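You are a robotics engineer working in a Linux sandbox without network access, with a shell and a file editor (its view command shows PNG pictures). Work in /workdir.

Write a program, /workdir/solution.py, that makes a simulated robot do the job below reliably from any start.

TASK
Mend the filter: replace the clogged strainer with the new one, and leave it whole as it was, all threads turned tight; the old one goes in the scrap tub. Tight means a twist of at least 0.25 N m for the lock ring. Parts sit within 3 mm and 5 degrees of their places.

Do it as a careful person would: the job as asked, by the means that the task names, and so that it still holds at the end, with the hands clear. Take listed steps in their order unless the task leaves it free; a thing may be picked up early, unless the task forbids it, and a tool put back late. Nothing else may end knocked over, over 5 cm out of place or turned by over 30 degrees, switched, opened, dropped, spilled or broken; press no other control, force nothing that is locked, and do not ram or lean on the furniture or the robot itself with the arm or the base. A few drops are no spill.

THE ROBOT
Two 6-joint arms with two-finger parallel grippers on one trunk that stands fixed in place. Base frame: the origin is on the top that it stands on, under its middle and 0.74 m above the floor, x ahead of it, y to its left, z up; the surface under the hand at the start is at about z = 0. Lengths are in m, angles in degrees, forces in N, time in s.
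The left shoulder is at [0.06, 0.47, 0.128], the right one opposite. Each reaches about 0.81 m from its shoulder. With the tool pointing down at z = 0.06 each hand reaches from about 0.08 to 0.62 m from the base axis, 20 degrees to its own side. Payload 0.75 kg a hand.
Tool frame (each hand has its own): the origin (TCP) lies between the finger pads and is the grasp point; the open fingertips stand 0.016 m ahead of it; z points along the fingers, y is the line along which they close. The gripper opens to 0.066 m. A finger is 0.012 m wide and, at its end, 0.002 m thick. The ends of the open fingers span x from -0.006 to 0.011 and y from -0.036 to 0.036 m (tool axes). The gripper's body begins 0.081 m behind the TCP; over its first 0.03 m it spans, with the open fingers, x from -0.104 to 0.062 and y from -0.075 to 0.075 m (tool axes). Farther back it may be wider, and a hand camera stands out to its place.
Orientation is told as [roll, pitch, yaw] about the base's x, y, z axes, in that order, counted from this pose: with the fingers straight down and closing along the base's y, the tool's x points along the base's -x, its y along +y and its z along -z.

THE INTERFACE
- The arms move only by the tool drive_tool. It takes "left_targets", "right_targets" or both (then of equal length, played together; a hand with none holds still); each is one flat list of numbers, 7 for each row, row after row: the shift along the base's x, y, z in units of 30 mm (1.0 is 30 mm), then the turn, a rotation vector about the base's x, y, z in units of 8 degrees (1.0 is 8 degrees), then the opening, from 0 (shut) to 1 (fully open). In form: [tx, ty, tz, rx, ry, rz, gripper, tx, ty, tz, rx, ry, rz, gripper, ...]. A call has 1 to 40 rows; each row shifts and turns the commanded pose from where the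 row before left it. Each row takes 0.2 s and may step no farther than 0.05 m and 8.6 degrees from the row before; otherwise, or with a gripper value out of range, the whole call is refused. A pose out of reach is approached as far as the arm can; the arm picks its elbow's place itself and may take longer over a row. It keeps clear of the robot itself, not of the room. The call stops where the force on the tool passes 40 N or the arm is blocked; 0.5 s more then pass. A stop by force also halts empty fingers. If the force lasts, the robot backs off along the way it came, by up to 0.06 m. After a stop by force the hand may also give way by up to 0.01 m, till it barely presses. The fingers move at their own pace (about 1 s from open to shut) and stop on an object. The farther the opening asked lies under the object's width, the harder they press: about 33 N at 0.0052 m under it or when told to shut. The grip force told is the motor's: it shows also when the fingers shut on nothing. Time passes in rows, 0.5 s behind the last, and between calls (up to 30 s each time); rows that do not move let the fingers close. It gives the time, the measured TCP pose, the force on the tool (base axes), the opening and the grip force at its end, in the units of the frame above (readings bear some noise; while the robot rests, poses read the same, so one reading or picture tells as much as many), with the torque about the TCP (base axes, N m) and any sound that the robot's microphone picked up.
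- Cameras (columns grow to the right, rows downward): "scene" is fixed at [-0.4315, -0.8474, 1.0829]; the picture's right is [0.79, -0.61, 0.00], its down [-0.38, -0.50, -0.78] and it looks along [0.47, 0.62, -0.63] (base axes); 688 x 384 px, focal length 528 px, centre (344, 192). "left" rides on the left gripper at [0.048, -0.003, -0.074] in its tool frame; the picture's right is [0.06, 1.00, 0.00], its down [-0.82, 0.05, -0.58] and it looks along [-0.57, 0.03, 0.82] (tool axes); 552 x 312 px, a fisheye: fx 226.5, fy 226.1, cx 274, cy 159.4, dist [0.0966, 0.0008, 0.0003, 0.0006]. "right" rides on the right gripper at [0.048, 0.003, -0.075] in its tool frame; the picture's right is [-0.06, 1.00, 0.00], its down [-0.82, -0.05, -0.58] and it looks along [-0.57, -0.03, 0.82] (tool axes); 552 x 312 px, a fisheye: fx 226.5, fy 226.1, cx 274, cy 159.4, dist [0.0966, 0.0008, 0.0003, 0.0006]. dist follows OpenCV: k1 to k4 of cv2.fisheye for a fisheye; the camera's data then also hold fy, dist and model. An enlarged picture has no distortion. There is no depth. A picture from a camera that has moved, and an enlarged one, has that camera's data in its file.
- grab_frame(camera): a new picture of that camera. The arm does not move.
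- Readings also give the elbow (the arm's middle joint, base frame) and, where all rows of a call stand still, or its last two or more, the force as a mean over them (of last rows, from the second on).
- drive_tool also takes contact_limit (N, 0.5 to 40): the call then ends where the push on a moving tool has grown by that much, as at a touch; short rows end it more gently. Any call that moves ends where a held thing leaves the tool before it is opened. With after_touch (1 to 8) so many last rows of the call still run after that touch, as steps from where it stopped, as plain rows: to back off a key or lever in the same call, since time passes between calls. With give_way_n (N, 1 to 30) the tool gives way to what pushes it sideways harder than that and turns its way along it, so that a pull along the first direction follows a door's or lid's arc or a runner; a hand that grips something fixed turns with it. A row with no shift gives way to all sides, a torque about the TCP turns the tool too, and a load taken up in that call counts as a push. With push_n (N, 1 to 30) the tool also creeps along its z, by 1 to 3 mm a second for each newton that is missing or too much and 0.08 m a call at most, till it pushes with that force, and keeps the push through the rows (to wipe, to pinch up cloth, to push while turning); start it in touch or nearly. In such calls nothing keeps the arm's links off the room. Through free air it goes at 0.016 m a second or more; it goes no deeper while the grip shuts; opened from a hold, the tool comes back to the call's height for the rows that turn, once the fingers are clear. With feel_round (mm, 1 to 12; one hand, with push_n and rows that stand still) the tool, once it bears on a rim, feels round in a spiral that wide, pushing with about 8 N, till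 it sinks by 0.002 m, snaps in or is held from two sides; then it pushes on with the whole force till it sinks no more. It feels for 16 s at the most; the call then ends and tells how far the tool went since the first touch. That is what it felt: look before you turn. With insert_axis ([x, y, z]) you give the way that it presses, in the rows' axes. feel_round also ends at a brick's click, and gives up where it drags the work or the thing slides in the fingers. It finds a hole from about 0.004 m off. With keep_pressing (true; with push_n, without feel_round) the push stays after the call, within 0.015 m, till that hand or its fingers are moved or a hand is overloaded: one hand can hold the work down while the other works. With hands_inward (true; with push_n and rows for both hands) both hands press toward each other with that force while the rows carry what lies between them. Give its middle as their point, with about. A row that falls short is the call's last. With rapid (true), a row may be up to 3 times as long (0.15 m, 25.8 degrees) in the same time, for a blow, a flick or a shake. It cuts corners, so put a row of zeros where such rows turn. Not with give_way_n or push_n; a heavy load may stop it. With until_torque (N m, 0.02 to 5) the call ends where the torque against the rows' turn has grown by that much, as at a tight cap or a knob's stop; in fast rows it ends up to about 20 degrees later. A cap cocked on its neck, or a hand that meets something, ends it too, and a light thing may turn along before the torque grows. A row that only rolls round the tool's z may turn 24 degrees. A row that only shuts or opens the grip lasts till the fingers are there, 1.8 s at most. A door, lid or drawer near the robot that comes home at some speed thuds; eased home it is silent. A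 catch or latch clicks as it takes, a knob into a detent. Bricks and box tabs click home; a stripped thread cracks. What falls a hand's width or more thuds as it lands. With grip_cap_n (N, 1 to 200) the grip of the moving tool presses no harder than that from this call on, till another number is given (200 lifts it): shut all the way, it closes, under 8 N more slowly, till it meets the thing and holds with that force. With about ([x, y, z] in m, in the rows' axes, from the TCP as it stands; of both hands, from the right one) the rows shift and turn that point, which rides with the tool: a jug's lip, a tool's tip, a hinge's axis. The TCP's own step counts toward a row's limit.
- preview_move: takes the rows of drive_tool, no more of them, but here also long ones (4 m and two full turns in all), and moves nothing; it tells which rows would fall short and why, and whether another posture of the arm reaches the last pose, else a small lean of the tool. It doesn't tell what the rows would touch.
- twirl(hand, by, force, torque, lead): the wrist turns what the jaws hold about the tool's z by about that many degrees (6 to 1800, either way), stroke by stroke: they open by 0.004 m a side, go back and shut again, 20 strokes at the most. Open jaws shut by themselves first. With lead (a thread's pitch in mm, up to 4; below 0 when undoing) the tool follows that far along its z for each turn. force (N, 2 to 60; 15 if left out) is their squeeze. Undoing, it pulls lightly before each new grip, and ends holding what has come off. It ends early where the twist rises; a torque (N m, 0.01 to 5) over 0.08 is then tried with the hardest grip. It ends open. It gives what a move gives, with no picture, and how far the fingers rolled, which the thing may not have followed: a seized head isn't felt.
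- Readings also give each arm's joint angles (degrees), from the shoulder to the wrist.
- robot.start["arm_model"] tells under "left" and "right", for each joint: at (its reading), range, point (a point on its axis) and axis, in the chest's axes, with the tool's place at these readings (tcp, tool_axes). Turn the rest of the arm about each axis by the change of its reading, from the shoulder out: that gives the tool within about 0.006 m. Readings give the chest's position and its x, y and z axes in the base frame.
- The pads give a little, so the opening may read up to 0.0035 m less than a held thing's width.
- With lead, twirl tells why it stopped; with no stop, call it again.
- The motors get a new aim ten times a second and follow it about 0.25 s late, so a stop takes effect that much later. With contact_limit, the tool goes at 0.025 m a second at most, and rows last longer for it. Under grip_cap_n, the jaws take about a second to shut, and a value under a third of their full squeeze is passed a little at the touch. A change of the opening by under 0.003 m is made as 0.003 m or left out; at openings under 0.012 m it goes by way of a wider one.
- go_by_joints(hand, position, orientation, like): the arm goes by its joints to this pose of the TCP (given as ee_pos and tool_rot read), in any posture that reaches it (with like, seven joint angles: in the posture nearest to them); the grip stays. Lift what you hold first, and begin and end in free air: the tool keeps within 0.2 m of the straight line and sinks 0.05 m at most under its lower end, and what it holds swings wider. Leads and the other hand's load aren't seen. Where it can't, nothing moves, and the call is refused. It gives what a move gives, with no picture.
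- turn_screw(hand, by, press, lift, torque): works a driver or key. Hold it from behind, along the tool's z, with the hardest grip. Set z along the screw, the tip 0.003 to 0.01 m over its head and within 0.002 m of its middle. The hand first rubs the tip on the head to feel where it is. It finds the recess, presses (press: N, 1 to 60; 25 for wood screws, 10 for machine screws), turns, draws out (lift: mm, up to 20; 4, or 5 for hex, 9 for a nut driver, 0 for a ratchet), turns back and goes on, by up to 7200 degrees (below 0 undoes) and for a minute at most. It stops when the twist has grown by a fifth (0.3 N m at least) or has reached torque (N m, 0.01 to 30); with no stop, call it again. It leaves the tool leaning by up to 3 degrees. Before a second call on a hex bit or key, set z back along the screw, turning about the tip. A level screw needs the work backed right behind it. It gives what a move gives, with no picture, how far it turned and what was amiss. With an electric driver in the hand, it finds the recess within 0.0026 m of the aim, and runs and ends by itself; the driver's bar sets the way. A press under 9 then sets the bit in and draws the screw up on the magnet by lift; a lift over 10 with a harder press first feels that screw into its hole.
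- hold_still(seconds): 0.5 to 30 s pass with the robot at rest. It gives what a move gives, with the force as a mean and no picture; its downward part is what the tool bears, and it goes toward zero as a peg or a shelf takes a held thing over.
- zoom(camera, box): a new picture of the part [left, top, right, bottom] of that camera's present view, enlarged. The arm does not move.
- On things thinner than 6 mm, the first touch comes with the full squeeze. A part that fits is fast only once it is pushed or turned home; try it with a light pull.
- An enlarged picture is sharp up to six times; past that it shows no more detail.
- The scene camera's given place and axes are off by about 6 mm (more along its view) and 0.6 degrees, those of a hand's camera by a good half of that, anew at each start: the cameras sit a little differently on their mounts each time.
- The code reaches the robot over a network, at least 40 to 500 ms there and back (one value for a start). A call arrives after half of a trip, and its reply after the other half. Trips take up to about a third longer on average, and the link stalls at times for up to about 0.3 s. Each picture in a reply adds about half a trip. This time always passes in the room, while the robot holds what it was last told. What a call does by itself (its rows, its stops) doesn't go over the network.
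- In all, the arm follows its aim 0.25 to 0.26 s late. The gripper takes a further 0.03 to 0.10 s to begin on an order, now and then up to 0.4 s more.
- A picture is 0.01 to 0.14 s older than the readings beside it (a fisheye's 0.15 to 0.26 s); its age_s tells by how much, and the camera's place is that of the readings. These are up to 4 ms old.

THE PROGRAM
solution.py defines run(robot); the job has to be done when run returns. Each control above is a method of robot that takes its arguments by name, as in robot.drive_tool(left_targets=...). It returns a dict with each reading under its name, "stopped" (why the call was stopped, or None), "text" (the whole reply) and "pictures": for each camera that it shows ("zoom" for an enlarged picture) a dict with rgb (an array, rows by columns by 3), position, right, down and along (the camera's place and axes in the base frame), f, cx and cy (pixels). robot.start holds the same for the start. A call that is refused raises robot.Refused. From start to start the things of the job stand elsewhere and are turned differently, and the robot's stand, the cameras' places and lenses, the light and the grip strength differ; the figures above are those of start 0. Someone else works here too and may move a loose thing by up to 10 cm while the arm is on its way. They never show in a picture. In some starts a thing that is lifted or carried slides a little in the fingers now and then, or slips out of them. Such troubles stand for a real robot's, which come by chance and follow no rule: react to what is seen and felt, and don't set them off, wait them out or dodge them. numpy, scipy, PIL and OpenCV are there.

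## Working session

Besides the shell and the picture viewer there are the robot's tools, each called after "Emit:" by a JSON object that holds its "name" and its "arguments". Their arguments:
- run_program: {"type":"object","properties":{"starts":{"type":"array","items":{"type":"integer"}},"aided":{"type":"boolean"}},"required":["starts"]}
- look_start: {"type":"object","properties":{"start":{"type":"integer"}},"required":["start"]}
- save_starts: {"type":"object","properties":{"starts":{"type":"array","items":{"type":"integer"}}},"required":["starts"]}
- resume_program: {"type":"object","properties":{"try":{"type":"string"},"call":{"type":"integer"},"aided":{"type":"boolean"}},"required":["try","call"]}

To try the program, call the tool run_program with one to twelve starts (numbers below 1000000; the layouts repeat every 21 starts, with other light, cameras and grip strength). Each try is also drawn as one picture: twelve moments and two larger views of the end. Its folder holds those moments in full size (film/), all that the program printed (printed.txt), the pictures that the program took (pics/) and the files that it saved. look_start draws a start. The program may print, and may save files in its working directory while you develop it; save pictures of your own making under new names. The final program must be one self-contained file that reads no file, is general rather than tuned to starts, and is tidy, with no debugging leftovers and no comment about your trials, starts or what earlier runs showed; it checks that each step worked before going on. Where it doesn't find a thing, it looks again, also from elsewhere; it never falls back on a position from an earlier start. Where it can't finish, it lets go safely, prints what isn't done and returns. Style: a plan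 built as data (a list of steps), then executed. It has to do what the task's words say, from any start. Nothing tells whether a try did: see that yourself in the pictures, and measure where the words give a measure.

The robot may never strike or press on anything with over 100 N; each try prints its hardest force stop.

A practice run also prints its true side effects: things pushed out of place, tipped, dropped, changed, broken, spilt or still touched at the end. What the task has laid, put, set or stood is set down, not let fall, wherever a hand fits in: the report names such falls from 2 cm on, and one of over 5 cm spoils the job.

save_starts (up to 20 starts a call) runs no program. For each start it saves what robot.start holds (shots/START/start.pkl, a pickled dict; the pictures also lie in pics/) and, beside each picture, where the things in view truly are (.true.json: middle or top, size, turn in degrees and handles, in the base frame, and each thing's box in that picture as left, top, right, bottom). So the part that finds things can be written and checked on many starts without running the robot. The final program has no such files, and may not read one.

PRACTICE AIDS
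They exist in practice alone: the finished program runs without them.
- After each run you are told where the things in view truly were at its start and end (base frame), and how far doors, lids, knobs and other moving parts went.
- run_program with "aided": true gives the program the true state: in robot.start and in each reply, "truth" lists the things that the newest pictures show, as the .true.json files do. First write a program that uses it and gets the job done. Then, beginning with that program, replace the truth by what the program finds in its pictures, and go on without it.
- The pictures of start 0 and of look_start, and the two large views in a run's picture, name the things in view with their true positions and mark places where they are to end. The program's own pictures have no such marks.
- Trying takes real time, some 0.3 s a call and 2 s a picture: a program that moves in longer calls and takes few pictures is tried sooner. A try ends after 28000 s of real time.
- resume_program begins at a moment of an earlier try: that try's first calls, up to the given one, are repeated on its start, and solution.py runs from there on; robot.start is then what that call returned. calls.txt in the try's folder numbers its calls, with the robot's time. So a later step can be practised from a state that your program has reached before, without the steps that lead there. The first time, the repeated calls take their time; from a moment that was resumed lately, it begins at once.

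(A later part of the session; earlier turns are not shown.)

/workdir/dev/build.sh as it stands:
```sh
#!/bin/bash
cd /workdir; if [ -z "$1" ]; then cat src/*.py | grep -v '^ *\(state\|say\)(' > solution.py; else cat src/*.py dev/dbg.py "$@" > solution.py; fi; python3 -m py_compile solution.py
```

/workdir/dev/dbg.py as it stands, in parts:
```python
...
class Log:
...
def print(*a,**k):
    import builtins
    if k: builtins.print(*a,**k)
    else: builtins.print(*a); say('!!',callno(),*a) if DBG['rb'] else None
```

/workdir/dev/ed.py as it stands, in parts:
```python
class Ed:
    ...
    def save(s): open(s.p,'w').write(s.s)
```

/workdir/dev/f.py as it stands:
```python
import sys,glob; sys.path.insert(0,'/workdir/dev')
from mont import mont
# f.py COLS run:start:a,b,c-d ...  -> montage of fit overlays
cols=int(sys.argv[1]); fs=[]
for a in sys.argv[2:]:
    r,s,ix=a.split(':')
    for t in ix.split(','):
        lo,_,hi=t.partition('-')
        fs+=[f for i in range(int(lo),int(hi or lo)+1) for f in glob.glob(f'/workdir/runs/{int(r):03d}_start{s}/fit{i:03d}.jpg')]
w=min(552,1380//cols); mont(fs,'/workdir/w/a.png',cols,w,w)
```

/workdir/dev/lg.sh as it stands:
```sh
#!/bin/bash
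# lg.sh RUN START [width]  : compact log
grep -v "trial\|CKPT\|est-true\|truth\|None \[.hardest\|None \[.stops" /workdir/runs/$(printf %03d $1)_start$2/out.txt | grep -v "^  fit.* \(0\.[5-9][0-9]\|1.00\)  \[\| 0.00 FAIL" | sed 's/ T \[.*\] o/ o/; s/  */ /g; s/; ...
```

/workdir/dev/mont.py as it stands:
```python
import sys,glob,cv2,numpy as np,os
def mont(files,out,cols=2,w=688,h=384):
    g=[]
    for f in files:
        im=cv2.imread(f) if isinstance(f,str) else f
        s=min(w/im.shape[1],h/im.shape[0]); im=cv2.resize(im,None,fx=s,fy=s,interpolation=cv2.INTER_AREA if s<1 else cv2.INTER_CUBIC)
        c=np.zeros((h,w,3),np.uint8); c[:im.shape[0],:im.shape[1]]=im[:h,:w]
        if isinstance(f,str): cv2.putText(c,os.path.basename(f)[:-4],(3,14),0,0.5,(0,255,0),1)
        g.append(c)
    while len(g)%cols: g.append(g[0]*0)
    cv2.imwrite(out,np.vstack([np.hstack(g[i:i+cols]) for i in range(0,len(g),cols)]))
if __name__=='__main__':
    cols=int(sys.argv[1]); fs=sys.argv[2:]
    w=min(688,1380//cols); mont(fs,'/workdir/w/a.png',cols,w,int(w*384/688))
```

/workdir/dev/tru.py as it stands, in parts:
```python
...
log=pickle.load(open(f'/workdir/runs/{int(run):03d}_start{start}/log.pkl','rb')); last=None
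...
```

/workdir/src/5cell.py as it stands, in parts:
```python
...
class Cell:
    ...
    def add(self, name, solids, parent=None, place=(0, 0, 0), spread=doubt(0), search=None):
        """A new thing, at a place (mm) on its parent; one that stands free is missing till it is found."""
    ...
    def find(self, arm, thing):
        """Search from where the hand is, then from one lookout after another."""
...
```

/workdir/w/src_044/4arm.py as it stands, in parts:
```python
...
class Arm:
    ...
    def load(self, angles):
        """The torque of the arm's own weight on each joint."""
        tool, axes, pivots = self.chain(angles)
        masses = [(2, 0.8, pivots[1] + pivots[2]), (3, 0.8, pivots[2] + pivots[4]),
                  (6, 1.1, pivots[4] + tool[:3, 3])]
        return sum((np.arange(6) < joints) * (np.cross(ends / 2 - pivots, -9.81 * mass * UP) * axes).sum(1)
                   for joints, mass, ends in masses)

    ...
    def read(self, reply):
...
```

View /workdir/w/a.png

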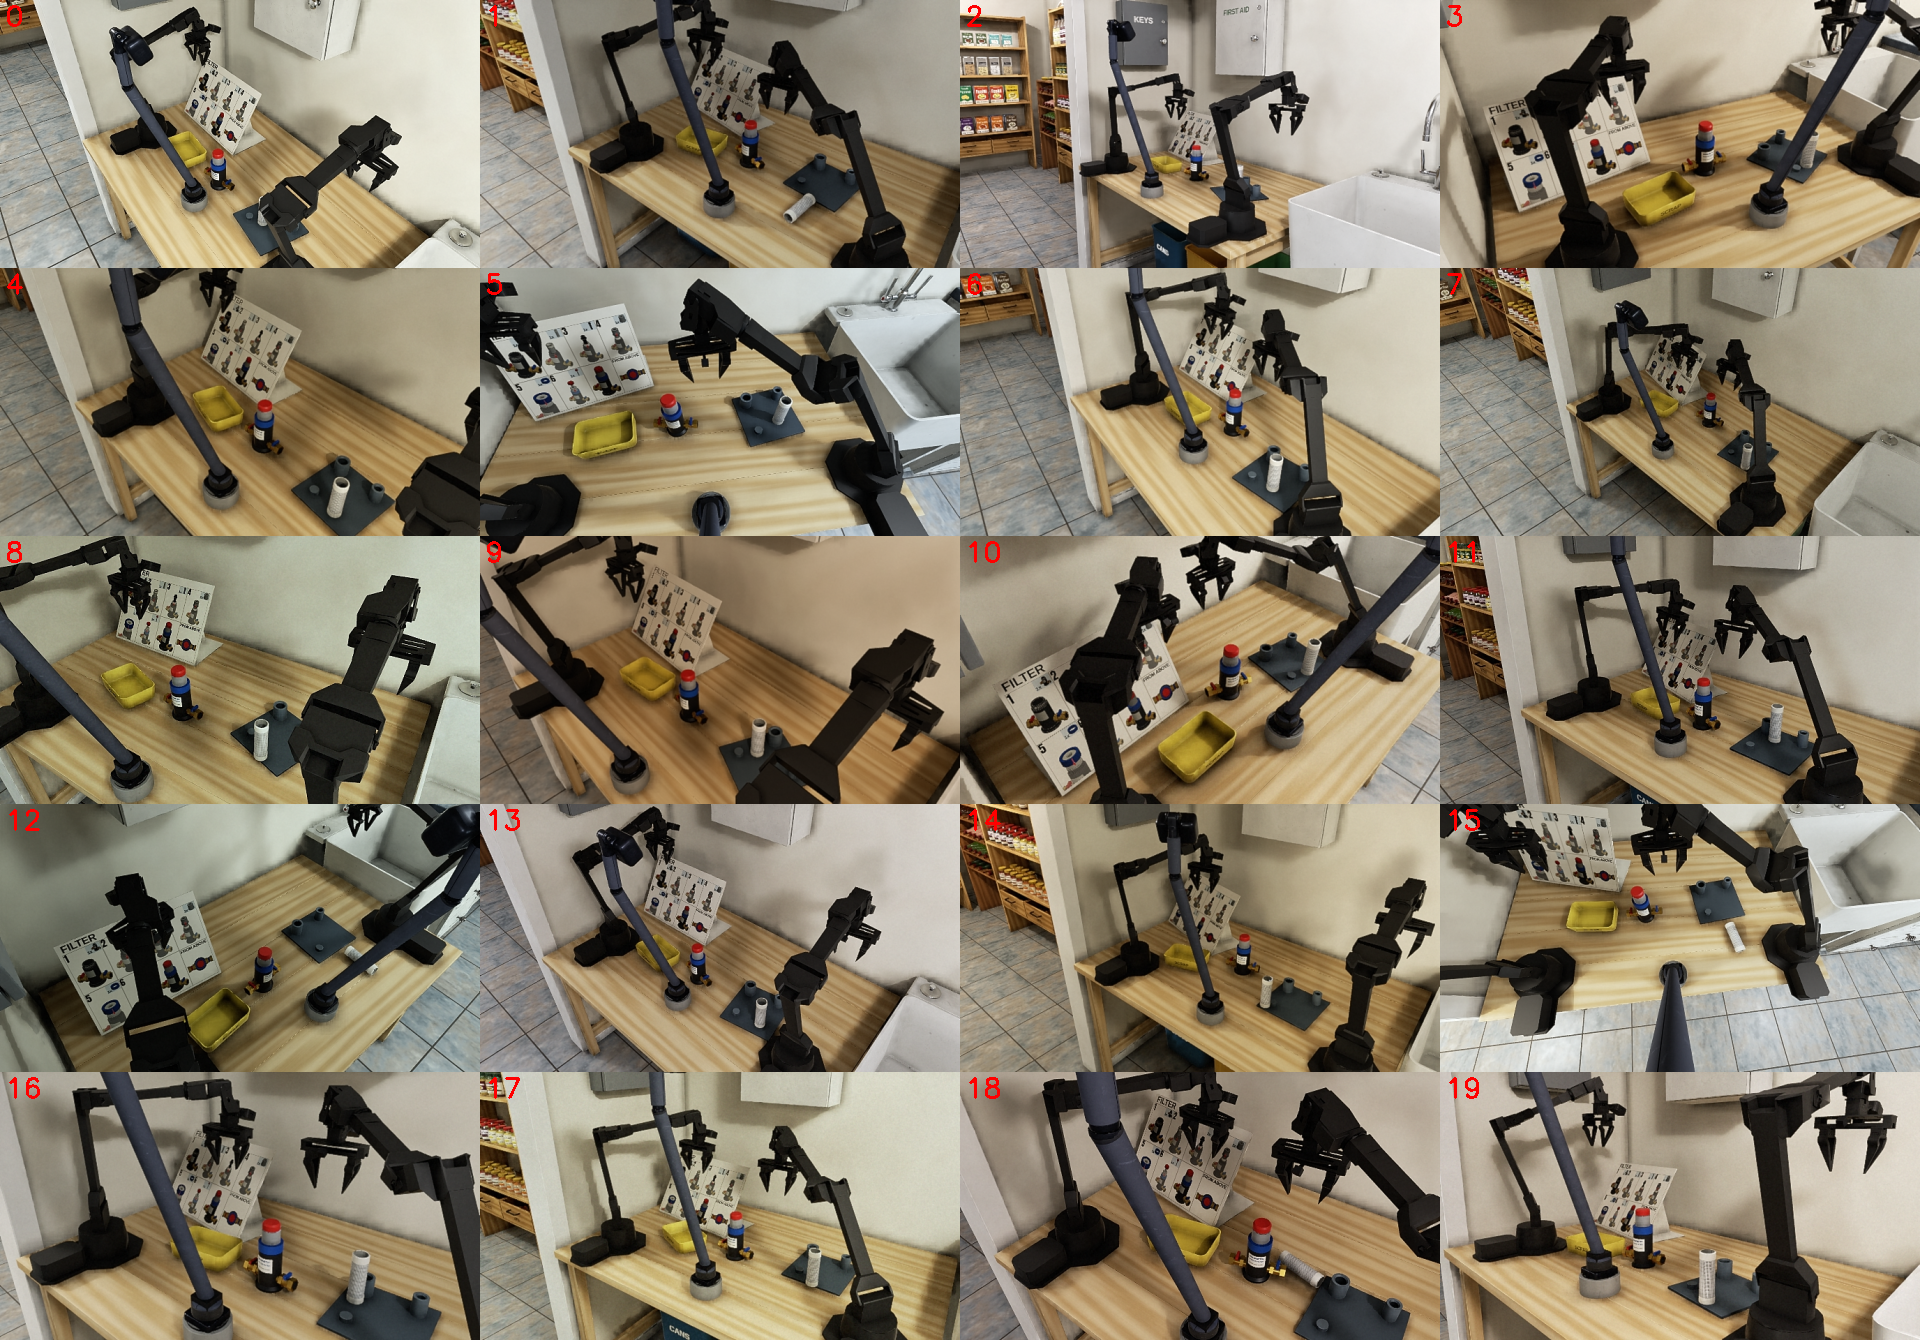

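```bash
cd /workdir && python3 - <<'E'
import glob,json,pickle,numpy as np
names=set()
for s in range(20):
    P={}
    for f in glob.glob(f'shots/{s}/pics/*.true.json'):
        d=json.load(open(f)); d=d if isinstance(d,list) else d.get('things',d)
        for t in d:
            names.add(t['name'])
            if t['name'] in('plug','leaflet') and 'centre' in t: P[t['name']]=(t['centre'],t.get('yaw'))
    print(s,P)
print(names)
L=pickle.load(open('runs/021_start5/log.pkl','rb'))
for i in (283,284): print(L[i][2]['left_elbow'],L[i][2]['left_joint angles'],L[i][2]['text'].split('\n')[-5:])
E
```

```text
0 {'leaflet': ([0.365, 0.337, 0.133], -90.0), 'plug': ([0.542, -0.71, 0.134], -90.0)}
1 {'leaflet': ([0.514, 0.375, 0.133], -103.0)}
2 {'leaflet': ([0.574, 0.426, 0.133], -99.0)}
3 {'leaflet': ([0.436, 0.415, 0.133], -81.0), 'plug': ([0.592, -0.66, 0.134], -90.0)}
4 {'leaflet': ([0.469, 0.374, 0.133], -97.0), 'plug': ([0.642, -0.66, 0.134], -90.0)}
5 {'leaflet': ([0.516, 0.407, 0.133], -75.0)}
6 {'leaflet': ([0.403, 0.369, 0.133], -89.0)}
7 {'leaflet': ([0.449, 0.373, 0.133], -103.0)}
8 {'leaflet': ([0.598, 0.413, 0.133], -90.0)}
9 {'leaflet': ([0.491, 0.416, 0.133], -93.0)}
10 {'leaflet': ([0.351, 0.317, 0.133], -87.0)}
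11 {'leaflet': ([0.438, 0.342, 0.133], -106.0)}
12 {'leaflet': ([0.425, 0.358, 0.133], -96.0), 'plug': ([0.592, -0.66, 0.134], -90.0)}
13 {'leaflet': ([0.393, 0.355, 0.133], -89.0), 'plug': ([0.542, -0.71, 0.134], -90.0)}
14 {'leaflet': ([0.479, 0.426, 0.133], -108.0), 'plug': ([0.642, -0.66, 0.134], -90.0)}
15 {'leaflet': ([0.552, 0.379, 0.133], -106.0)}
16 {'leaflet': ([0.455, 0.38, 0.133], -101.0)}
17 {'leaflet': ([0.448, 0.344, 0.133], -98.0)}
18 {'leaflet': ([0.444, 0.383, 0.133], -100.0)}
19 {'leaflet': ([0.46, 0.421, 0.133], -98.0), 'plug': ([0.592, -0.66, 0.134], -90.0)}
{'filter canister', 'plug', 'lock ring', 'red magnet', 'scrap tub', 'service board', 'filter lid', 'leaflet', 'strainer'}
[-0.012, 0.6141, 0.3881] [63.4, -43.1, 0.0, 158.5, -9.0, -12.9, -11.8] ['chest axes: [[1.0, 0.0, 0.0], [0.0, 1.0, 0.0], [0.0, 0.0, 1.0]]', 'head pan, tilt: [-7.5, 54.9]', 'hardest press of base, trunk or arm so far: 34 N', 'stops so far: 2, the hardest at 41 N', 'stopped in row 15 (left hand): the arm was blocked (upper arm on something outside); the commanded pose is now the measured one']
[-0.012, 0.6141, 0.3881] [63.4, -43.1, 0.0, 158.4, -9.5, -12.7, -11.6] ['chest position: [-0.0, -0.0, 0.128]', 'chest axes: [[1.0, 0.0, 0.0], [0.0, 1.0, 0.0], [0.0, 0.0, 1.0]]', 'head pan, tilt: [-7.5, 54.9]', 'hardest press of base, trunk or arm so far: 34 N', 'stops so far: 2, the hardest at 41 N']
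```

```bash
cd /workdir && for s in 85 81 48; do echo "=== $s"; dev/lg.sh 45 $s 170 | grep -B9 -A3 '^!!.*\(alone\|left the tool\)' | grep -v '^ fit' | head -40; done
```

```text
=== 85
[150] hover [ 0. 0.7 -0.6] right p [ 298.3 -213.1 152.4] F [-0.7 0.5 1.9] o 35.0
[152] rise 13 [ 0.6 -0.5 0.2] right p [ 298.4 -214.9 140. ] F [-0.8 1. 2.2] o 35.0
[154] rise 2 [ 0. -1.9 0.1] right p [ 297.7 -216.1 128.9] F [1.6 0.1 1.5] o 35.0
[155] release [-1.2 -0.1 2. ] right p [ 296.8 -214.7 128.8] F [-0.4 -1.3 -0.3] o 35.0
[173] reached right p [253.3 67.2 173.9] miss [0.1 0.8 0.6] [ 0.2 -0.2 -0.1] F [0.2 1.3 3. ] o 60.0
 # 176 drive_tool None ['heard: pop']
[176] lifted right p [253.9 65.4 197.6] miss [ 0.5 -0.8 -4.5] [-0.5 0. -0.1] F [-3.2 -4.6 -3.7] o 42.0
raised? ring [0.85 0.42] 1566
 # 179 drive_tool None ['heard: snap']
!! 181 Trying to undo the ring and take off the lid with the magnet: the lid does not come out alone
[214] reached right p [250.8 64. 86.3] miss [-0.6 0.3 0. ] [ 0. -0.1 0.1] F [0.1 0.7 0.8] o 66.0
[228] reached left p [254.5 66.3 130.6] miss [ 0.3 -0.6 -0.5] [ 0. -0.1 -0.1] F [ 1.6 -3.7 1.2] o 66.0
[232] gripped, ring 111.0 left p [253.9 66.6 130.7] miss [-0.1 -0.4 -0.3] [-0.1 0.1 -0.1] F [ 1.9 -5.1 -0. ] o 58.8
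=== 81
[97] turned 140.0 rose 0.6 twist 0.03 R 0.04 left p [248.4 15. 126.8] miss [-0.2 2.4 -1.5] [-0.1 -0. -0.1] F [ 0.8 -2.3 -2.1] o 58.5
[104] gripped, ring 108.1 left p [248.9 9.9 126.7] miss [-0.9 0.9 -1.4] [ 0.2 -0. 0. ] F [ 1.3 -5.6 -0.1] o 58.9
[106] turned 139.4 rose 1.0 twist 0.03 R -0.03 left p [247.3 13.2 127.9] miss [-0.5 -1.6 -1. ] [-1.2 -0.4 -0.5] F [ 2.5 -8.4 0.2] o 58.9
[112] gripped, ring 109.1 left p [249.4 8.5 129.7] miss [-0.1 -0.4 0.5] [-0.1 -0.1 0. ] F [-0.6 3.6 1.1] o 58.9
[114] turned 139.5 rose 1.5 twist 0.02 R 0.04 left p [246.4 15.2 131.3] miss [-1.9 1.8 -7.6] [ 0.4 0.1 -0.4] F [-0.1 -3.4 -7.3] o 58.9
[121] gripped, ring 110.4 left p [248.3 8.9 131. ] miss [-0. -0.7 0.5] [-0.3 -0.3 0. ] F [ 1.7 -2.6 -0.3] o 58.7
[123] turned 139.5 rose 8.5 twist -0.04 R -0.01 left p [246.3 13.2 139.6] miss [-0.8 -0.6 -0.5] [-0.4 -0.1 -0.4] F [ 1.2 -3.7 0.1] o 58.7
[144] reached right p [ 303.7 -139.1 27.1] miss [0.8 0.5 0.2] [-0. -0.1 0.2] F [ 3. 3. -0.8] o 55.0
 # 150 drive_tool stopped in row 14 (right hand): the held thing left the tool
!! 150 Trying to undo the ring and take off the lid with the magnet: the right arm was stopped: stopped in row 14 (right hand): the held thing left the tool
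[186] reached right p [243.7 7.8 86.4] miss [0.1 1. 0.2] [ 0.1 0.1 -0.1] F [0.3 1. 2.1] o 65.9
[198] reached left p [246.8 9.8 131.2] miss [-0.1 0.3 0.2] [0. 0. 0.1] F [-0.2 -0.2 1. ] o 65.9
--
[237] hover [ 0.5 -1.4 0.1] right p [ 176.5 -309.1 156.1] F [0.6 0.5 0.6] o 35.1
[239] rise 13 [-0. -0. 0.6] right p [ 176.4 -309.2 143.8] F [0.9 0.7 2.1] o 35.1
[241] rise 2 [0.6 0.6 0.1] right p [ 176.4 -308.6 132.3] F [0. 0.6 1.6] o 35.1
[241] release [0.6 0.6 2.1] right p [ 176.4 -308.6 132.3] F [0. 0.6 1.6] o 35.1
[256] reached right p [243. 10. 173.9] miss [0.5 0.1 0.3] [0.1 0.1 0.1] F [0.4 0.2 1.4] o 60.2
 # 259 drive_tool None ['heard: pop']
[259] lifted right p [242.7 8.5 198.1] miss [-0.2 -1.1 -4.4] [-0.7 -0.2 -0.1] F [-2.9 -3.5 -3.2] o 41.9
raised? ring [0.76 0.49] 1261
 # 262 drive_tool None ['heard: snap']
!! 264 Trying to undo the ring and take off the lid with the magnet: the lid does not come out alone
[294] reached right p [239. 4.7 85.5] miss [ 0.6 0.1 -0.7] [-0.1 -0.2 0.1] F [-1.9 -2.1 1.6] o 65.8
[304] reached left p [242.9 7. 131.7] miss [-0.6 0.4 0.2] [ 0. -0.2 0.1] F [ 2.8 -5.7 -0.2] o 65.9
[310] gripped, ring 111.1 left p [244.4 6. 131.5] miss [ 0.7 -1. 0.4] [-0.3 -0.1 -0.3] F [-0.7 1.2 0.2] o 58.2
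=== 48
[103] gripped, ring 109.1 left p [199.8 26.1 130.6] miss [ 0. -0.4 1.5] [-0.4 -0.1 0. ] F [ 1.2 -2.4 -0.6] o 58.9
[105] turned 139.5 rose 0.6 twist 0.01 R 0.01 left p [198.8 33.7 131.4] miss [-1.2 2.5 -8.3] [ 0.5 0.4 -0.2] F [ 1.1 -4.5 -4. ] o 58.9
[111] gripped, ring 110.4 left p [198.6 26. 129.6] miss [-0.1 -0.7 -0.7] [-0.2 0. 0.2] F [0.1 0.6 0. ] o 58.6
[113] turned 139.7 rose 7.5 twist -0.04 R -0.06 left p [198.6 32.2 137.3] miss [-0.2 1.1 -1.5] [ 0.2 0.3 -0.3] F [ 1. -4.8 -0.9] o 58.6
[132] reached right p [197.3 29.9 173.1] miss [-0.5 0.9 -0.4] [ 0.3 -0. 0.1] F [1. 1.4 0.8] o 60.0
 # 135 drive_tool None ['heard: pop']
[135] lifted right p [197.9 28.3 198.8] miss [-0.2 -0.1 -2.6] [-0.5 -0.1 -0.3] F [-1.8 -4.7 -3. ] o 42.3
raised? ring [0.82 0.39] 1373
 # 138 drive_tool None ['heard: snap']
!! 140 Trying to undo the ring and take off the lid with the magnet: the lid does not come out alone
[176] reached right p [194.6 25.9 85.4] miss [ 0.1 0.1 -0.8] [-0.1 0.1 -0.2] F [ 0.6 3. -3.2] o 66.1
[187] reached left p [198.3 27.3 130.8] miss [ 0.8 -0.2 -0.5] [-0.1 -0. -0.1] F [-0.5 -0.4 1.4] o 66.1
[193] gripped, ring 111.4 left p [197. 27. 131.7] miss [-0.4 -0.1 0.2] [-0. 0.1 -0.2] F [ 0.7 -2.2 0.1] o 58.6
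```

```bash
cd /workdir; ls -t dev | head -14; for f in e17 e18 e19; do echo "--- $f"; cat dev/$f.py 2>/dev/null | head -50; done; sed -n '110,142p' runs/045_start48/calls.txt | tr '\n' ';'
```

```text
e21.py
full.py
e20.py
mkck.py
off.py
build.sh
cfg.sh
lg.sh
e16.py
ed.py
dbg.py
e15.py
sv.py
tru.py
--- e17
--- e18
--- e19
110 210.8 s drive_tool;111 212.3 s drive_tool;112 212.4 s preview_move;113 219.8 s drive_tool;114 220.8 s drive_tool;115 222.6 s drive_tool;116 223.5 s drive_tool;117 225.3 s drive_tool;118 225.9 s preview_move;119 234.2 s drive_tool;120 236.6 s preview_move;121 241.2 s drive_tool;122 242.5 s go_by_joints;123 242.6 s preview_move;124 245.3 s drive_tool;125 246.3 s drive_tool;126 246.4 s zoom;127 249.0 s drive_tool;128 249.1 s zoom;129 251.6 s drive_tool;130 252.9 s drive_tool;131 253.0 s zoom;132 255.5 s drive_tool;133 257.0 s drive_tool;134 257.1 s preview_move;135 260.1 s drive_tool;136 260.1 s zoom;137 261.1 s preview_move;138 265.3 s drive_tool;139 266.2 s drive_tool;140 268.0 s drive_tool;141 269.7 s hold_still;142 270.5 s drive_tool;
```

```bash
cd /workdir && cat dev/e20.py; cat dev/tru.py; python3 - <<'E'
import pickle,numpy as np
np.set_printoptions(precision=2,suppress=True,linewidth=170)
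L=pickle.load(open('runs/045_start48/log.pkl','rb'))
print(np.array(L[135][1]['right_targets']).reshape(-1,7)*[30,30,30,8,8,8,1]); print(L[133][1], L[133][2]['right_finger_force'])
E
grep -l "heard: pop" runs/0[234]*/out.txt | tr '\n' ' '
```

```text
def run(robot):
    rb=Log(robot); DBG['rb']=rb
    J,_=restore(rb,36,136,37); R=J.right; lid=J.lid
    def show(tag):
        rb.grab_frame(camera='scene'); T=rb.truth
        print(tag,'F',R.force.round(1),' | '.join(f"{n[-4:]} {(np.array(T[n]['centre'])*1e3).round().astype(int)} y{T[n]['yaw']:.0f}" for n in ('filter canister','filter lid','lock ring') if n in T))
    start=R.pose(); ax=lid.point()
    at=lambda z,a,x=0,y=0: moved(start,np.array([x,y,z])*MM,UP*a*DEG,ax)
    for x,y in [(0,0),(-3,0),(3,0),(0,-3),(0,3)]:
        R.go(at(30,15,x,y),speed=0.008,free=False); show(f'up {x} {y}')
        if R.force[2]<-8: break
        R.go(at(30,-15),at(-2,0),speed=0.008,free=False); show('   down')
    rb.save()
import sys,pickle,glob
run,start,*names=sys.argv[1:]
log=pickle.load(open(f'/workdir/runs/{int(run):03d}_start{start}/log.pkl','rb')); last=None
for i,(n,kw,r) in enumerate(log):
    T={t['name']:t for t in r.get('truth') or [] if 'centre' in t}
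    s=' | '.join(f"{k} {[round(x*1e3) for x in t['centre']]} y{t['yaw']:.0f} t{t['tilt']}" for q in names for k,t in T.items() if q in k)
    if s and s!=last: print(i,s); last=s
[[ 1.04  1.45  7.34  0.51 -0.37  1.1   0.  ]
 [-0.07 -0.34  4.68  0.27 -0.15  1.01  0.  ]
 [-0.08 -0.38  5.21  0.27 -0.18  1.29  0.  ]
 [-0.07 -0.36  5.29  0.22 -0.2   1.59  0.  ]
 [-0.02 -0.22  4.51  0.11 -0.19  1.82  0.  ]
 [ 0.06  0.02  2.96 -0.04 -0.15  1.91  0.  ]
 [ 0.14  0.29  1.15 -0.19 -0.08  1.82  0.  ]
 [ 0.2   0.48 -0.33 -0.29 -0.01  1.59  0.  ]
 [ 0.18  0.43 -0.47 -0.24  0.01  1.29  0.  ]
 [ 0.02 -0.04  2.09  0.08 -0.08  1.01  0.  ]
 [ 0.01 -0.04  1.75  0.07 -0.07  0.85  0.  ]
 [ 0.    0.    0.    0.    0.    0.    0.  ]]
{'right_targets': [0.0, 0.0, 0.0, 0.0, 0.0, 0.0, 0.0], 'grip_cap_n': 25} 22.8
runs/021_start0/out.txt runs/021_start5/out.txt runs/036_start37/out.txt runs/036_start54/out.txt runs/045_start48/out.txt runs/045_start81/out.txt runs/045_start85/out.txt 
```

```bash
cd /workdir && cat > dev/e22.py <<'E'
def run(robot):
    rb=Log(robot); DBG['rb']=rb
    L=pickle.load(open('/workdir/runs/045_start48/log.pkl','rb'))
    def show(tag,r):
        rb.grab_frame(camera='scene'); rb.grab_frame(camera='left'); T=rb.truth
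        print(tag,r['right_force'],[l for l in r['text'].split('\n') if 'heard' in l],' | '.join(f"{n[-4:]} {(np.array(T[n]['centre'])*1e3).round().astype(int)} y{T[n]['yaw']:.0f} t{T[n]['tilt']}" for n in ('filter canister','filter lid','lock ring','red magnet') if n in T))
    show('start',robot.start)
    for i in range(114,134):
        n,kw,_=L[i]
        if n in('zoom','preview_move'): continue
        r=getattr(rb,n)(**kw)
        if i in(114,115,116,117,124,132,133): show(i,r)
    rows=np.array(L[135][1]['right_targets']).reshape(-1,7)
    for k in range(7):
        for h in range(2):
            r=rb.drive_tool(right_targets=(rows[k]*[.5,.5,.5,.5,.5,.5,1]).tolist()); show(f'row{k}.{h}',r)
    rb.save()
E
dev/build.sh dev/e22.py
```

```text
(no output)
```

Emit:
{"name": "resume_program", "arguments": {"try": "045_start48", "call": 113, "aided": true}}

```text
start 48: the program ran to its end; ended at 264 s after 72 calls; force stops 0; side effects: mf magnet is still touched; picture: runs/046_start48/film.png
truly, at the start (base frame, m): filter canister middle [0.199, 0.03, 0.058], turned -88.0 degrees; strainer middle [0.103, -0.276, 0.069], turned -33.0 degrees; filter lid middle [0.199, 0.03, 0.136], turned -88.0 degrees; lock ring middle [0.199, 0.03, 0.112], turned -88.0 degrees; red magnet middle [0.199, 0.03, 0.111], turned -88.0 degrees; scrap tub top [0.122, 0.223, 0.004], turned -89.0 degrees; leaflet middle [0.403, 0.369, 0.133], turned -89.0 degrees; scrap tub middle [0.122, 0.223, 0.025], turned -89.0 degrees; service board middle [0.147, -0.25, 0.027], turned -81.0 degrees
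truly, at the end (base frame, m): filter canister middle [0.198, 0.032, 0.058], turned -85.0 degrees; strainer middle [0.103, -0.276, 0.069], turned -33.0 degrees; filter lid middle [0.197, 0.031, 0.154], turned -74.0 degrees; lock ring middle [0.198, 0.032, 0.13], turned -35.0 degrees; red magnet middle [0.197, 0.031, 0.129], turned -74.0 degrees; scrap tub top [0.122, 0.223, 0.004], turned -89.0 degrees; scrap tub middle [0.122, 0.223, 0.025], turned -89.0 degrees; leaflet middle [0.403, 0.369, 0.133], turned -89.0 degrees; service board middle [0.147, -0.25, 0.027], turned -81.0 degrees
d [198  34 136] y-84 t0 | ring [198  33 121] y-40 t0 | gnet [198  34 111] y-84 t0
124 [-2.3, -3.9, -2.0] [] ster [198  33  58] y-85 t0 |  lid [198  34 136] y-84 t0 | ring [198  33 121] y-40 t0 | gnet [198  34 111] y-84 t0
132 [-0.5, -0.3, 1.3] [] ster [198  33  58] y-85 t0 |  lid [198  34 136] y-84 t0 | ring [198  33 121] y-40 t0 | gnet [198  34 111] y-84 t0
133 [-0.2, 0.7, 5.8] [] ster [198  33  58] y-85 t0 |  lid [199  33 136] y-85 t0 | ring [198  33 121] y-40 t0 | gnet [199  33 111] y-85 t0
row0.0 [-1.2, -2.5, -0.1] [] ster [198  33  58] y-85 t0 |  lid [199  33 136] y-85 t0 | ring [198  33 121] y-40 t0 | gnet [199  33 111] y-85 t0
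row0.1 [-1.2, -3.0, -2.2] [] ster [198  33  58] y-85 t0 |  lid [198  32 136] y-84 t0 | ring [198  33 121] y-40 t0 | gnet [198  32 111] y-84 t0
row1.0 [-1.3, -4.4, -2.6] [] ster [198  33  58] y-85 t0 |  lid [198  32 136] y-83 t1 | ring [198  33 121] y-40 t0 | gnet [198  32 111] y-83 t1
row1.1 [-0.9, -2.7, -4.0] [] ster [198  33  58] y-85 t0 |  lid [198  32 137] y-83 t1 | ring [198  33 121] y-40 t0 | gnet [198  32 113] y-83 t1
row2.0 [0.1, -0.3, -3.0] [] ster [198  33  58] y-85 t0 |  lid [198  32 138] y-82 t1 | ring [198  33 121] y-40 t0 | gnet [198  32 113] y-82 t1
row2.1 [-0.4, -1.1, -3.3] [] ster [198  33  58] y-85 t0 |  lid [198  32 138] y-82 t1 | ring [198  33 121] y-40 t0 | gnet [198  32 113] y-82 t1
row3.0 [-0.6, -0.6, -4.6] [] ster [198  33  58] y-85 t0 |  lid [198  32 140] y-81 t1 | ring [198  33 121] y-40 t0 | gnet [198  32 115] y-81 t1
row3.1 [-0.6, -0.7, -5.2] [] ster [198  33  58] y-85 t0 |  lid [198  32 142] y-80 t1 | ring [198  33 121] y-40 t0 | gnet [198  32 117] y-80 t1
row4.0 [-0.8, -1.4, -4.8] [] ster [198  32  58] y-85 t0 |  lid [198  32 144] y-79 t1 | ring [198  32 121] y-40 t0 | gnet [197  31 120] y-79 t1
row4.1 [-0.7, -0.6, -5.8] [] ster [198  32  58] y-85 t0 |  lid [197  31 144] y-78 t1 | ring [197  32 121] y-39 t0 | gnet [197  31 120] y-78 t1
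row5.0 [-0.3, -1.3, -4.3] [] ster [198  32  58] y-85 t0 |  lid [197  31 145] y-77 t1 | ring [197  31 122] y-38 t1 | gnet [197  31 121] y-77 t1
row5.1 [-0.5, -1.8, -4.8] [] ster [198  32  58] y-85 t0 |  lid [198  31 148] y-77 t1 | ring [198  32 125] y-38 t1 | gnet [198  31 124] y-77 t1
row6.0 [-1.0, -2.6, -4.6] [] ster [198  32  58] y-85 t0 |  lid [198  31 151] y-76 t1 | ring [198  31 128] y-36 t1 | gnet [198  30 127] y-76 t1
row6.1 [-2.1, -4.2, -3.4] [] ster [198  32  58] y-85 t0 |  lid [197  31 153] y-74 t1 | ring [198  32 130] y-35 t1 | gnet [197  31 129] y-74 t1
```

```bash
cd /workdir && cat > dev/e22.py <<'E'
def run(robot):
    rb=Log(robot); DBG['rb']=rb
    L=pickle.load(open('/workdir/runs/045_start48/log.pkl','rb'))
    def show(tag,r):
        rb.grab_frame(camera='scene'); rb.grab_frame(camera='left'); T=rb.truth
        print(tag,r['right_force'],r['right_ft_torque'],r['right_ee_pos'],[l for l in r['text'].split('\n') if 'heard' in l],' | '.join(f"{n[-4:]} {(np.array(T[n]['centre'])*1e3).round().astype(int)} y{T[n]['yaw']:.0f} t{T[n]['tilt']}" for n in ('filter canister','filter lid','lock ring','red magnet') if n in T))
    show('start',robot.start)
    r=rb.drive_tool(**L[135][1]); show('lift',r)
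    rb.save()
E
dev/build.sh dev/e22.py
```

```text
(no output)
```

Emit:
{"name": "resume_program", "arguments": {"try": "045_start48", "call": 134, "aided": true}}

```text
start 48: the program ran to its end; ended at 260 s after 5 calls; force stops 0; side effects: mf magnet is still touched; picture: runs/047_start48/film.png
truly, at the start (base frame, m): filter canister middle [0.199, 0.03, 0.058], turned -88.0 degrees; strainer middle [0.103, -0.276, 0.069], turned -33.0 degrees; filter lid middle [0.199, 0.03, 0.136], turned -88.0 degrees; lock ring middle [0.199, 0.03, 0.112], turned -88.0 degrees; red magnet middle [0.199, 0.03, 0.111], turned -88.0 degrees; scrap tub top [0.122, 0.223, 0.004], turned -89.0 degrees; leaflet middle [0.403, 0.369, 0.133], turned -89.0 degrees; scrap tub middle [0.122, 0.223, 0.025], turned -89.0 degrees; service board middle [0.147, -0.25, 0.027], turned -81.0 degrees
truly, at the end (base frame, m): filter canister middle [0.198, 0.032, 0.058], turned -85.0 degrees; strainer middle [0.103, -0.276, 0.069], turned -33.0 degrees; filter lid middle [0.198, 0.032, 0.136], turned -78.0 degrees; lock ring middle [0.198, 0.032, 0.121], turned -45.0 degrees; red magnet middle [0.198, 0.032, 0.139], turned -68.0 degrees; scrap tub top [0.122, 0.223, 0.004], turned -89.0 degrees; scrap tub middle [0.122, 0.223, 0.025], turned -89.0 degrees; leaflet middle [0.403, 0.369, 0.133], turned -89.0 degrees; service board middle [0.147, -0.25, 0.027], turned -81.0 degrees
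start [-0.1, -2.8, 1.0] [0.09, -0.09, 0.06] [0.194, 0.0341, 0.1745] [] ster [198  32  58] y-85 t0 |  lid [198  32 136] y-83 t0 | ring [198  32 121] y-45 t0 | gnet [198  32 111] y-83 t0
lift [-2.4, -4.8, -3.6] [0.04, -0.01, -0.05] [0.1942, 0.034, 0.2032] ['heard: pop'] ster [198  32  58] y-85 t0 |  lid [198  32 136] y-78 t0 | ring [198  32 121] y-45 t0 | gnet [198  32 139] y-68 t0
```

```bash
cd /workdir && head -8 runs/046_start48/out.txt | cut -c1-200; cat > dev/e22.py <<'E'
def run(robot):
    rb=Log(robot); DBG['rb']=rb
    rb.grab_frame(camera='scene'); rb.grab_frame(camera='left'); T=rb.truth
    print(' | '.join(f"{n[-4:]} {(np.array(T[n]['centre'])*1e3).round().astype(int)} y{T[n]['yaw']:.0f} t{T[n]['tilt']}" for n in ('filter canister','filter lid','lock ring','red magnet') if n in T))
E
dev/build.sh dev/e22.py; python3 dev/tru.py 34 49 ring canister | sed -n '1,60p' | cut -c1-120 | tail -42
```

```text
!! 2 start [0.3, 2.1, 1.0] [] ster [198  32  58] y-85 t1 |  lid [198  31 136] y-85 t1 | ring [199  30 128] y-39 t0 | gnet [198  31 112] y-85 t1
!! 5 114 [-0.1, 2.4, 0.7] [] ster [198  32  58] y-85 t1 |  lid [198  31 136] y-85 t1 | ring [198  32 122] y-40 t1 | gnet [198  31 111] y-85 t1
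!! 8 115 [-0.8, 1.8, 0.2] [] ster [198  32  58] y-85 t1 |  lid [198  31 136] y-85 t1 | ring [198  32 122] y-40 t1 | gnet [198  31 111] y-85 t1
!! 11 116 [-0.8, -1.8, 0.8] [] ster [198  33  58] y-85 t0 |  lid [198  34 136] y-84 t0 | ring [198  33 121] y-40 t0 | gnet [198  34 111] y-84 t0
!! 14 117 [1.6, 3.1, -2.0] [] ster [198  33  58] y-85 t0 |  lid [198  34 136] y-84 t0 | ring [198  33 121] y-40 t0 | gnet [198  34 111] y-84 t0
!! 20 124 [-2.3, -3.9, -2.0] [] ster [198  33  58] y-85 t0 |  lid [198  34 136] y-84 t0 | ring [198  33 121] y-40 t0 | gnet [198  34 111] y-84 t0
!! 27 132 [-0.5, -0.3, 1.3] [] ster [198  33  58] y-85 t0 |  lid [198  34 136] y-84 t0 | ring [198  33 121] y-40 t0 | gnet [198  34 111] y-84 t0
!! 30 133 [-0.2, 0.7, 5.8] [] ster [198  33  58] y-85 t0 |  lid [199  33 136] y-85 t0 | ring [198  33 121] y-40 t0 | gnet [199  33 111] y-85 t0
107 lock ring [300, -5, 119] y52 t0 | filter canister [300, -5, 58] y-78 t0
114 lock ring [299, -5, 121] y-168 t1 | filter canister [299, -4, 58] y-78 t1
115 lock ring [299, -5, 121] y-168 t0 | filter canister [299, -4, 58] y-78 t0
121 lock ring [299, -7, 127] y-29 t0 | filter canister [299, -5, 58] y-78 t0
122 lock ring [299, -5, 121] y-31 t0 | filter canister [299, -5, 58] y-78 t0
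144 lock ring [298, -8, 129] y-27 t0 | filter canister [297, -11, 58] y-77 t0
147 lock ring [298, -8, 130] y-27 t0 | filter canister [297, -11, 58] y-77 t0
148 lock ring [299, -6, 222] y-27 t1 | filter canister [297, -11, 58] y-77 t0
150 lock ring [298, -6, 222] y-27 t0 | filter canister [297, -11, 58] y-77 t0
151 lock ring [298, -5, 223] y-27 t0 | filter canister [297, -11, 58] y-77 t0
152 lock ring [326, -333, 131] y-53 t0 | filter canister [297, -11, 58] y-77 t0
154 lock ring [327, -333, 121] y-53 t1 | filter canister [297, -11, 58] y-77 t0
156 lock ring [328, -334, 108] y-54 t1 | filter canister [297, -11, 58] y-77 t0
158 lock ring [327, -333, 86] y-54 t0 | filter canister [297, -11, 58] y-77 t0
160 lock ring [328, -332, 71] y-53 t0 | filter canister [297, -11, 58] y-77 t0
163 lock ring [328, -332, 71] y-53 t1 | filter canister [297, -11, 58] y-77 t0
164 lock ring [328, -332, 71] y-53 t0 | filter canister [297, -11, 58] y-77 t0
326 lock ring [327, -332, 125] y-52 t1 | filter canister [297, -11, 58] y-77 t0
328 lock ring [294, -9, 227] y-27 t1 | filter canister [297, -11, 58] y-77 t0
329 lock ring [294, -9, 227] y-27 t0 | filter canister [297, -11, 58] y-77 t0
330 lock ring [294, -9, 228] y-27 t0 | filter canister [297, -11, 58] y-77 t0
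331 lock ring [296, -12, 216] y-27 t0 | filter canister [297, -11, 58] y-77 t0
332 lock ring [295, -11, 217] y-26 t0 | filter canister [297, -11, 58] y-77 t0
333 lock ring [297, -12, 218] y-27 t0 | filter canister [297, -11, 58] y-77 t0
335 lock ring [298, -11, 218] y-27 t0 | filter canister [297, -11, 58] y-77 t0
336 lock ring [297, -11, 205] y-27 t0 | filter canister [297, -11, 58] y-77 t0
339 lock ring [296, -13, 156] y-27 t0 | filter canister [297, -11, 58] y-77 t0
340 lock ring [295, -13, 156] y-27 t0 | filter canister [297, -11, 58] y-77 t0
342 lock ring [296, -11, 129] y-27 t0 | filter canister [297, -11, 58] y-77 t0
344 lock ring [296, -12, 128] y-27 t0 | filter canister [297, -11, 58] y-77 t0
345 lock ring [297, -11, 121] y-26 t0 | filter canister [297, -11, 58] y-77 t0
384 lock ring [297, -11, 122] y-26 t0 | filter canister [297, -11, 58] y-77 t0
385 lock ring [297, -11, 121] y-166 t0 | filter canister [297, -11, 58] y-77 t0
394 lock ring [297, -12, 120] y54 t0 | filter canister [298, -12, 58] y-77 t0
395 lock ring [297, -12, 120] y54 t0 | filter canister [298, -11, 58] y-77 t0
397 lock ring [298, -12, 120] y54 t0 | filter canister [298, -12, 58] y-77 t0
401 lock ring [298, -12, 119] y-85 t0 | filter canister [298, -12, 58] y-77 t0
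404 lock ring [298, -12, 118] y-85 t0 | filter canister [298, -12, 58] y-77 t0
408 lock ring [298, -11, 118] y-84 t0 | filter canister [298, -11, 58] y-77 t0
410 lock ring [298, -12, 117] y136 t0 | filter canister [298, -12, 58] y-77 t0
417 lock ring [298, -12, 117] y137 t0 | filter canister [298, -12, 58] y-77 t0
419 lock ring [298, -12, 116] y-3 t0 | filter canister [298, -12, 58] y-77 t0
```

Emit:
{"name": "resume_program", "arguments": {"try": "045_start48", "call": 114, "aided": true}}

```text
start 48: the program ran to its end; ended at 221 s after 2 calls; force stops 0; side effects: mf pot is still touched; picture: runs/048_start48/film.png
truly, at the start (base frame, m): filter canister middle [0.199, 0.03, 0.058], turned -88.0 degrees; strainer middle [0.103, -0.276, 0.069], turned -33.0 degrees; filter lid middle [0.199, 0.03, 0.136], turned -88.0 degrees; lock ring middle [0.199, 0.03, 0.112], turned -88.0 degrees; red magnet middle [0.199, 0.03, 0.111], turned -88.0 degrees; scrap tub top [0.122, 0.223, 0.004], turned -89.0 degrees; leaflet middle [0.403, 0.369, 0.133], turned -89.0 degrees; scrap tub middle [0.122, 0.223, 0.025], turned -89.0 degrees; service board middle [0.147, -0.25, 0.027], turned -81.0 degrees
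truly, at the end (base frame, m): filter canister middle [0.198, 0.032, 0.058], turned -85.0 degrees; strainer middle [0.103, -0.276, 0.069], turned -33.0 degrees; filter lid middle [0.198, 0.032, 0.136], turned -83.0 degrees; lock ring middle [0.198, 0.032, 0.121], turned -45.0 degrees; red magnet middle [0.198, 0.032, 0.111], turned -83.0 degrees; scrap tub top [0.122, 0.223, 0.004], turned -89.0 degrees; scrap tub middle [0.122, 0.223, 0.025], turned -89.0 degrees; service board middle [0.147, -0.25, 0.027], turned -81.0 degrees; leaflet middle [0.403, 0.369, 0.133], turned -89.0 degrees
ster [198  32  58] y-85 t0 |  lid [198  32 136] y-83 t0 | ring [198  32 121] y-45 t0 | gnet [198  32 111] y-83 t0
```

Emit:
{"name": "resume_program", "arguments": {"try": "045_start48", "call": 132, "aided": true}}

```text
start 48: the program ran to its end; ended at 256 s after 2 calls; force stops 0; side effects: none; picture: runs/049_start48/film.png
truly, at the start (base frame, m): filter canister middle [0.199, 0.03, 0.058], turned -88.0 degrees; strainer middle [0.103, -0.276, 0.069], turned -33.0 degrees; filter lid middle [0.199, 0.03, 0.136], turned -88.0 degrees; lock ring middle [0.199, 0.03, 0.112], turned -88.0 degrees; red magnet middle [0.199, 0.03, 0.111], turned -88.0 degrees; scrap tub top [0.122, 0.223, 0.004], turned -89.0 degrees; leaflet middle [0.403, 0.369, 0.133], turned -89.0 degrees; scrap tub middle [0.122, 0.223, 0.025], turned -89.0 degrees; service board middle [0.147, -0.25, 0.027], turned -81.0 degrees
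truly, at the end (base frame, m): filter canister middle [0.198, 0.032, 0.058], turned -85.0 degrees; strainer middle [0.103, -0.276, 0.069], turned -33.0 degrees; filter lid middle [0.198, 0.032, 0.136], turned -83.0 degrees; lock ring middle [0.198, 0.032, 0.121], turned -45.0 degrees; red magnet middle [0.198, 0.032, 0.111], turned -83.0 degrees; scrap tub top [0.122, 0.223, 0.004], turned -89.0 degrees; scrap tub middle [0.122, 0.223, 0.025], turned -89.0 degrees; leaflet middle [0.403, 0.369, 0.133], turned -89.0 degrees; service board middle [0.147, -0.25, 0.027], turned -81.0 degrees
ster [198  32  58] y-85 t0 |  lid [198  32 136] y-83 t0 | ring [198  32 121] y-45 t0 | gnet [198  32 111] y-83 t0
```

```bash
cd /workdir; python3 - <<'E'
import pickle,numpy as np,glob,re
from scipy.spatial.transform import Rotation as Ro
np.set_printoptions(precision=1,suppress=True,linewidth=170)
for f in sorted(glob.glob('runs/0[234]*/log.pkl')):
    try: L=pickle.load(open(f,'rb')); out=open(f.replace('log.pkl','out.txt')).read()
    except Exception as e: continue
    if len(L)<250 or f<'runs/026' or '== 0' not in out: continue
    for m in re.finditer(r'\[(\d+)\] turned (\S+) rose (\S+)',out):
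        i=int(m[1])
        if float(m[3])>4.5:
            a,b=L[i][2],L[i+1][2]
            R=Ro.from_euler('xyz',a['left_tool_rot'],degrees=True).as_matrix()@np.diag([-1,1,-1])
            d=R.T@(np.array(b['left_ee_pos'])-a['left_ee_pos'])*1e3; dr=R.T@(np.array(b['right_ee_pos'])-a['right_ee_pos'])*1e3
            nxt=out[m.end():]; k=nxt.find('lifted'); pop='POP' if 'pop' in nxt[:k+10] else ''
            y=[]
            for j in range(i-1,i+25):
                T={t['name']:t for t in L[j][2].get('truth') or [] if 'centre' in t}
                if 'lock ring' in T: y.append((j-i,round(T['lock ring']['yaw'])))
            print(f[5:-8],i,m[2],m[3],'L',d,'dyaw %.1f'%(b['left_tool_rot'][2]-a['left_tool_rot'][2]),'R',dr,'F',R.T@a['left_force'],y[:2],pop)
E
```

```text
026_start12 108 139 7.8 L [ 0.7  0.9 -0.1] dyaw 0.2 R [ 0.  -0.   0.1] F [ 0.4 -1.4  1.9] [(-1, 164), (0, -57)] 
026_start5 108 140 5.2 L [-0.4 -0.5 -0.1] dyaw 0.2 R [0.  0.1 0.3] F [ 1.9 -2.   0.7] [(-1, 155), (0, -65)] 
028_start1 114 139.7 5.9 L [0.6 0.3 0.2] dyaw 0.0 R [ 0.1 -0.2  0.3] F [ 2.7 -1.9  0.3] [(-1, 161), (0, -59)] 
028_start18 140 139.7 6.5 L [-0.1 -0.1 -0.1] dyaw 0.0 R [-0.2  0.1 -0.3] F [ 3.2 -3.3  0.5] [(-1, 114), (0, -106)] 
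028_start2 113 139.3 4.9 L [-0.2  0.4 -0.1] dyaw 0.0 R [-0.  -0.   0.1] F [ 3.5 -3.9  1.4] [(-1, -172), (0, -33)] 
028_start3 113 139.6 6.0 L [ 0.3  0.5 -0.2] dyaw 0.0 R [-0.  -0.   0.1] F [ 0.7 -0.6  2. ] [(-1, 175), (0, -45)] 
032_start25 114 139.6 6.2 L [-0.1  0.2 -0. ] dyaw 0.0 R [0. 0. 0.] F [ 1.3 -3.   1.1] [(-1, 178), (0, -42)] 
032_start27 128 139.8 6.7 L [-0.9  0.6 -0.5] dyaw 0.0 R [-0.   0.   0.1] F [ 3.  -3.5  0.6] [(-1, -179), (0, -39)] 
032_start28 121 139.7 7.5 L [ 0.9 -0.8  0. ] dyaw 0.0 R [0. 0. 0.] F [ 1.5 -2.1  0.4] [(-1, -170), (0, -30)] 
032_start29 122 139.9 9.0 L [ 0.3 -0.4  0. ] dyaw 0.0 R [ 0.1 -0.1  0.2] F [ 2.  -2.5  0.2] [(-1, 173), (0, -47)] 
034_start30 124 139.5 7.0 L [-0.9  1.3 -0.2] dyaw 0.1 R [0. 0. 0.] F [ 4.  -4.4 -0.2] [(-1, 176), (0, -44)] 
034_start31 130 125.0 8.1 L [0.1 0.1 0.1] dyaw 0.0 R [ 0.2 -0.2  0.4] F [ 5.8 -3.3 -1.3] [(-1, 178), (0, -57)] 
034_start34 144 116.6 7.8 L [-0.   0.2 -0. ] dyaw -0.1 R [ 0.1 -0.1  0.2] F [ 4.7 -2.9 -0.8] [(-1, -124), (0, -8)] 
034_start35 126 139.4 9.0 L [0.1 0.3 0. ] dyaw 0.1 R [ 0.2 -0.2  0.4] F [ 3.4 -4.7 -1.7] [(-1, -167), (0, -28)] 
034_start49 121 139.7 6.8 L [ 0.4  0.5 -0.2] dyaw 0.0 R [0. 0. 0.] F [ 3.  -4.3 -0.5] [(-1, -168), (0, -29)] 
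034_start57 113 139.4 6.9 L [ 0.  -0.4 -0.1] dyaw 0.4 R [ 0.  -0.   0.1] F [ 1.  -1.3  0.6] [(-1, 178), (0, -42)] 
035_start38 116 139.2 8.7 L [-0.6  0.8 -0.1] dyaw 0.0 R [-0.  -0.   0.1] F [ 3.3 -2.8 -0.1] [(-1, 173), (0, -48)] 
036_start24 118 139.8 6.5 L [-0.2  0.1 -0. ] dyaw 0.0 R [0.  0.1 0.1] F [ 5.  -2.   1.3] [] 
036_start26 117 139.5 8.4 L [ 0.2  0.8 -0.2] dyaw 0.2 R [0. 0. 0.] F [ 3.3 -2.8  0.3] [] 
036_start32 129 137.2 7.9 L [-0.1 -0.1 -0. ] dyaw 0.0 R [-0.  -0.   0.1] F [ 4.9 -1.8 -0.3] [] 
036_start37 116 139.3 6.8 L [ 0.   0.1 -0.2] dyaw 0.0 R [0. 0. 0.] F [ 4.  -4.5 -0.4] [] 
036_start40 125 125.0 7.9 L [-0.1  0.3 -0.2] dyaw 0.1 R [0. 0. 0.] F [ 2.2 -1.7  0.2] [] 
036_start54 125 139.2 6.7 L [-0.1  0.2 -0.1] dyaw 0.0 R [-0.  -0.1 -0. ] F [ 2.8 -1.5  0.7] [] POP
036_start54 218 139.4 8.4 L [-0.1  0.1 -0.1] dyaw 0.4 R [0. 0. 0.] F [ 3.6 -2.2 -0.2] [] POP
036_start54 296 139.2 8.7 L [ 0.2  0.5 -0. ] dyaw 0.0 R [-0.1 -0.3 -0. ] F [ 3.5 -1.8  0.6] [] 
043_start52 171 124.6 7.7 L [-0.1 -0.1 -0.1] dyaw 0.0 R [0. 0. 0.] F [ 2.7 -1.7  0.5] [(-1, 180), (0, -56)] 
043_start70 154 140.2 8.4 L [ 0.9 -0.9  0.2] dyaw 0.0 R [0. 0. 0.] F [ 1.5 -3.  -0.4] [(-1, -170), (0, -30)] 
045_start45 111 139.3 7.1 L [ 0.1 -0.   0. ] dyaw 0.0 R [0.  0.1 0. ] F [ 4.5 -2.9  0.7] [] 
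045_start48 113 139.7 7.5 L [ 0.3 -0.1 -0.3] dyaw 0.0 R [ 0.2 -0.1  0.5] F [ 4.  -2.8  1. ] [] POP
045_start48 195 139.6 5.7 L [-0.   1.  -0.2] dyaw 0.1 R [ 0.1 -0.   0.1] F [ 4.5 -3.9  0.5] [] 
045_start75 118 139.0 7.8 L [ 0.   0.2 -0.1] dyaw 0.0 R [ 0.1 -0.   0.5] F [ 1.5 -1.   0.7] [] 
045_start78 117 139.6 8.5 L [ 0.6 -0.6 -0. ] dyaw -0.1 R [ 0.1 -0.   0. ] F [ 3.9 -1.4 -0.3] [] 
045_start81 123 139.5 8.5 L [-0.1 -0.2 -0.2] dyaw 0.5 R [-0.   0.   0.3] F [ 3.5 -1.6  0. ] [] POP
045_start81 206 139.8 8.6 L [0.1 0.8 0.2] dyaw 0.0 R [0. 0. 0.] F [ 1.9 -2.4  1. ] [] POP
045_start81 312 139.9 7.3 L [-0.2  0.1 -0.2] dyaw 0.2 R [0. 0. 0.] F [ 3.4 -3.3  0.7] [] 
045_start85 121 139.8 7.5 L [-0.1  0.3 -0. ] dyaw 0.0 R [0. 0. 0.] F [ 2.2 -2.5  0.6] [] POP
045_start85 234 139.4 8.0 L [-0.2  0.3 -0.1] dyaw 0.3 R [0. 0. 0.] F [ 2.  -1.2  1.2] [] 
```

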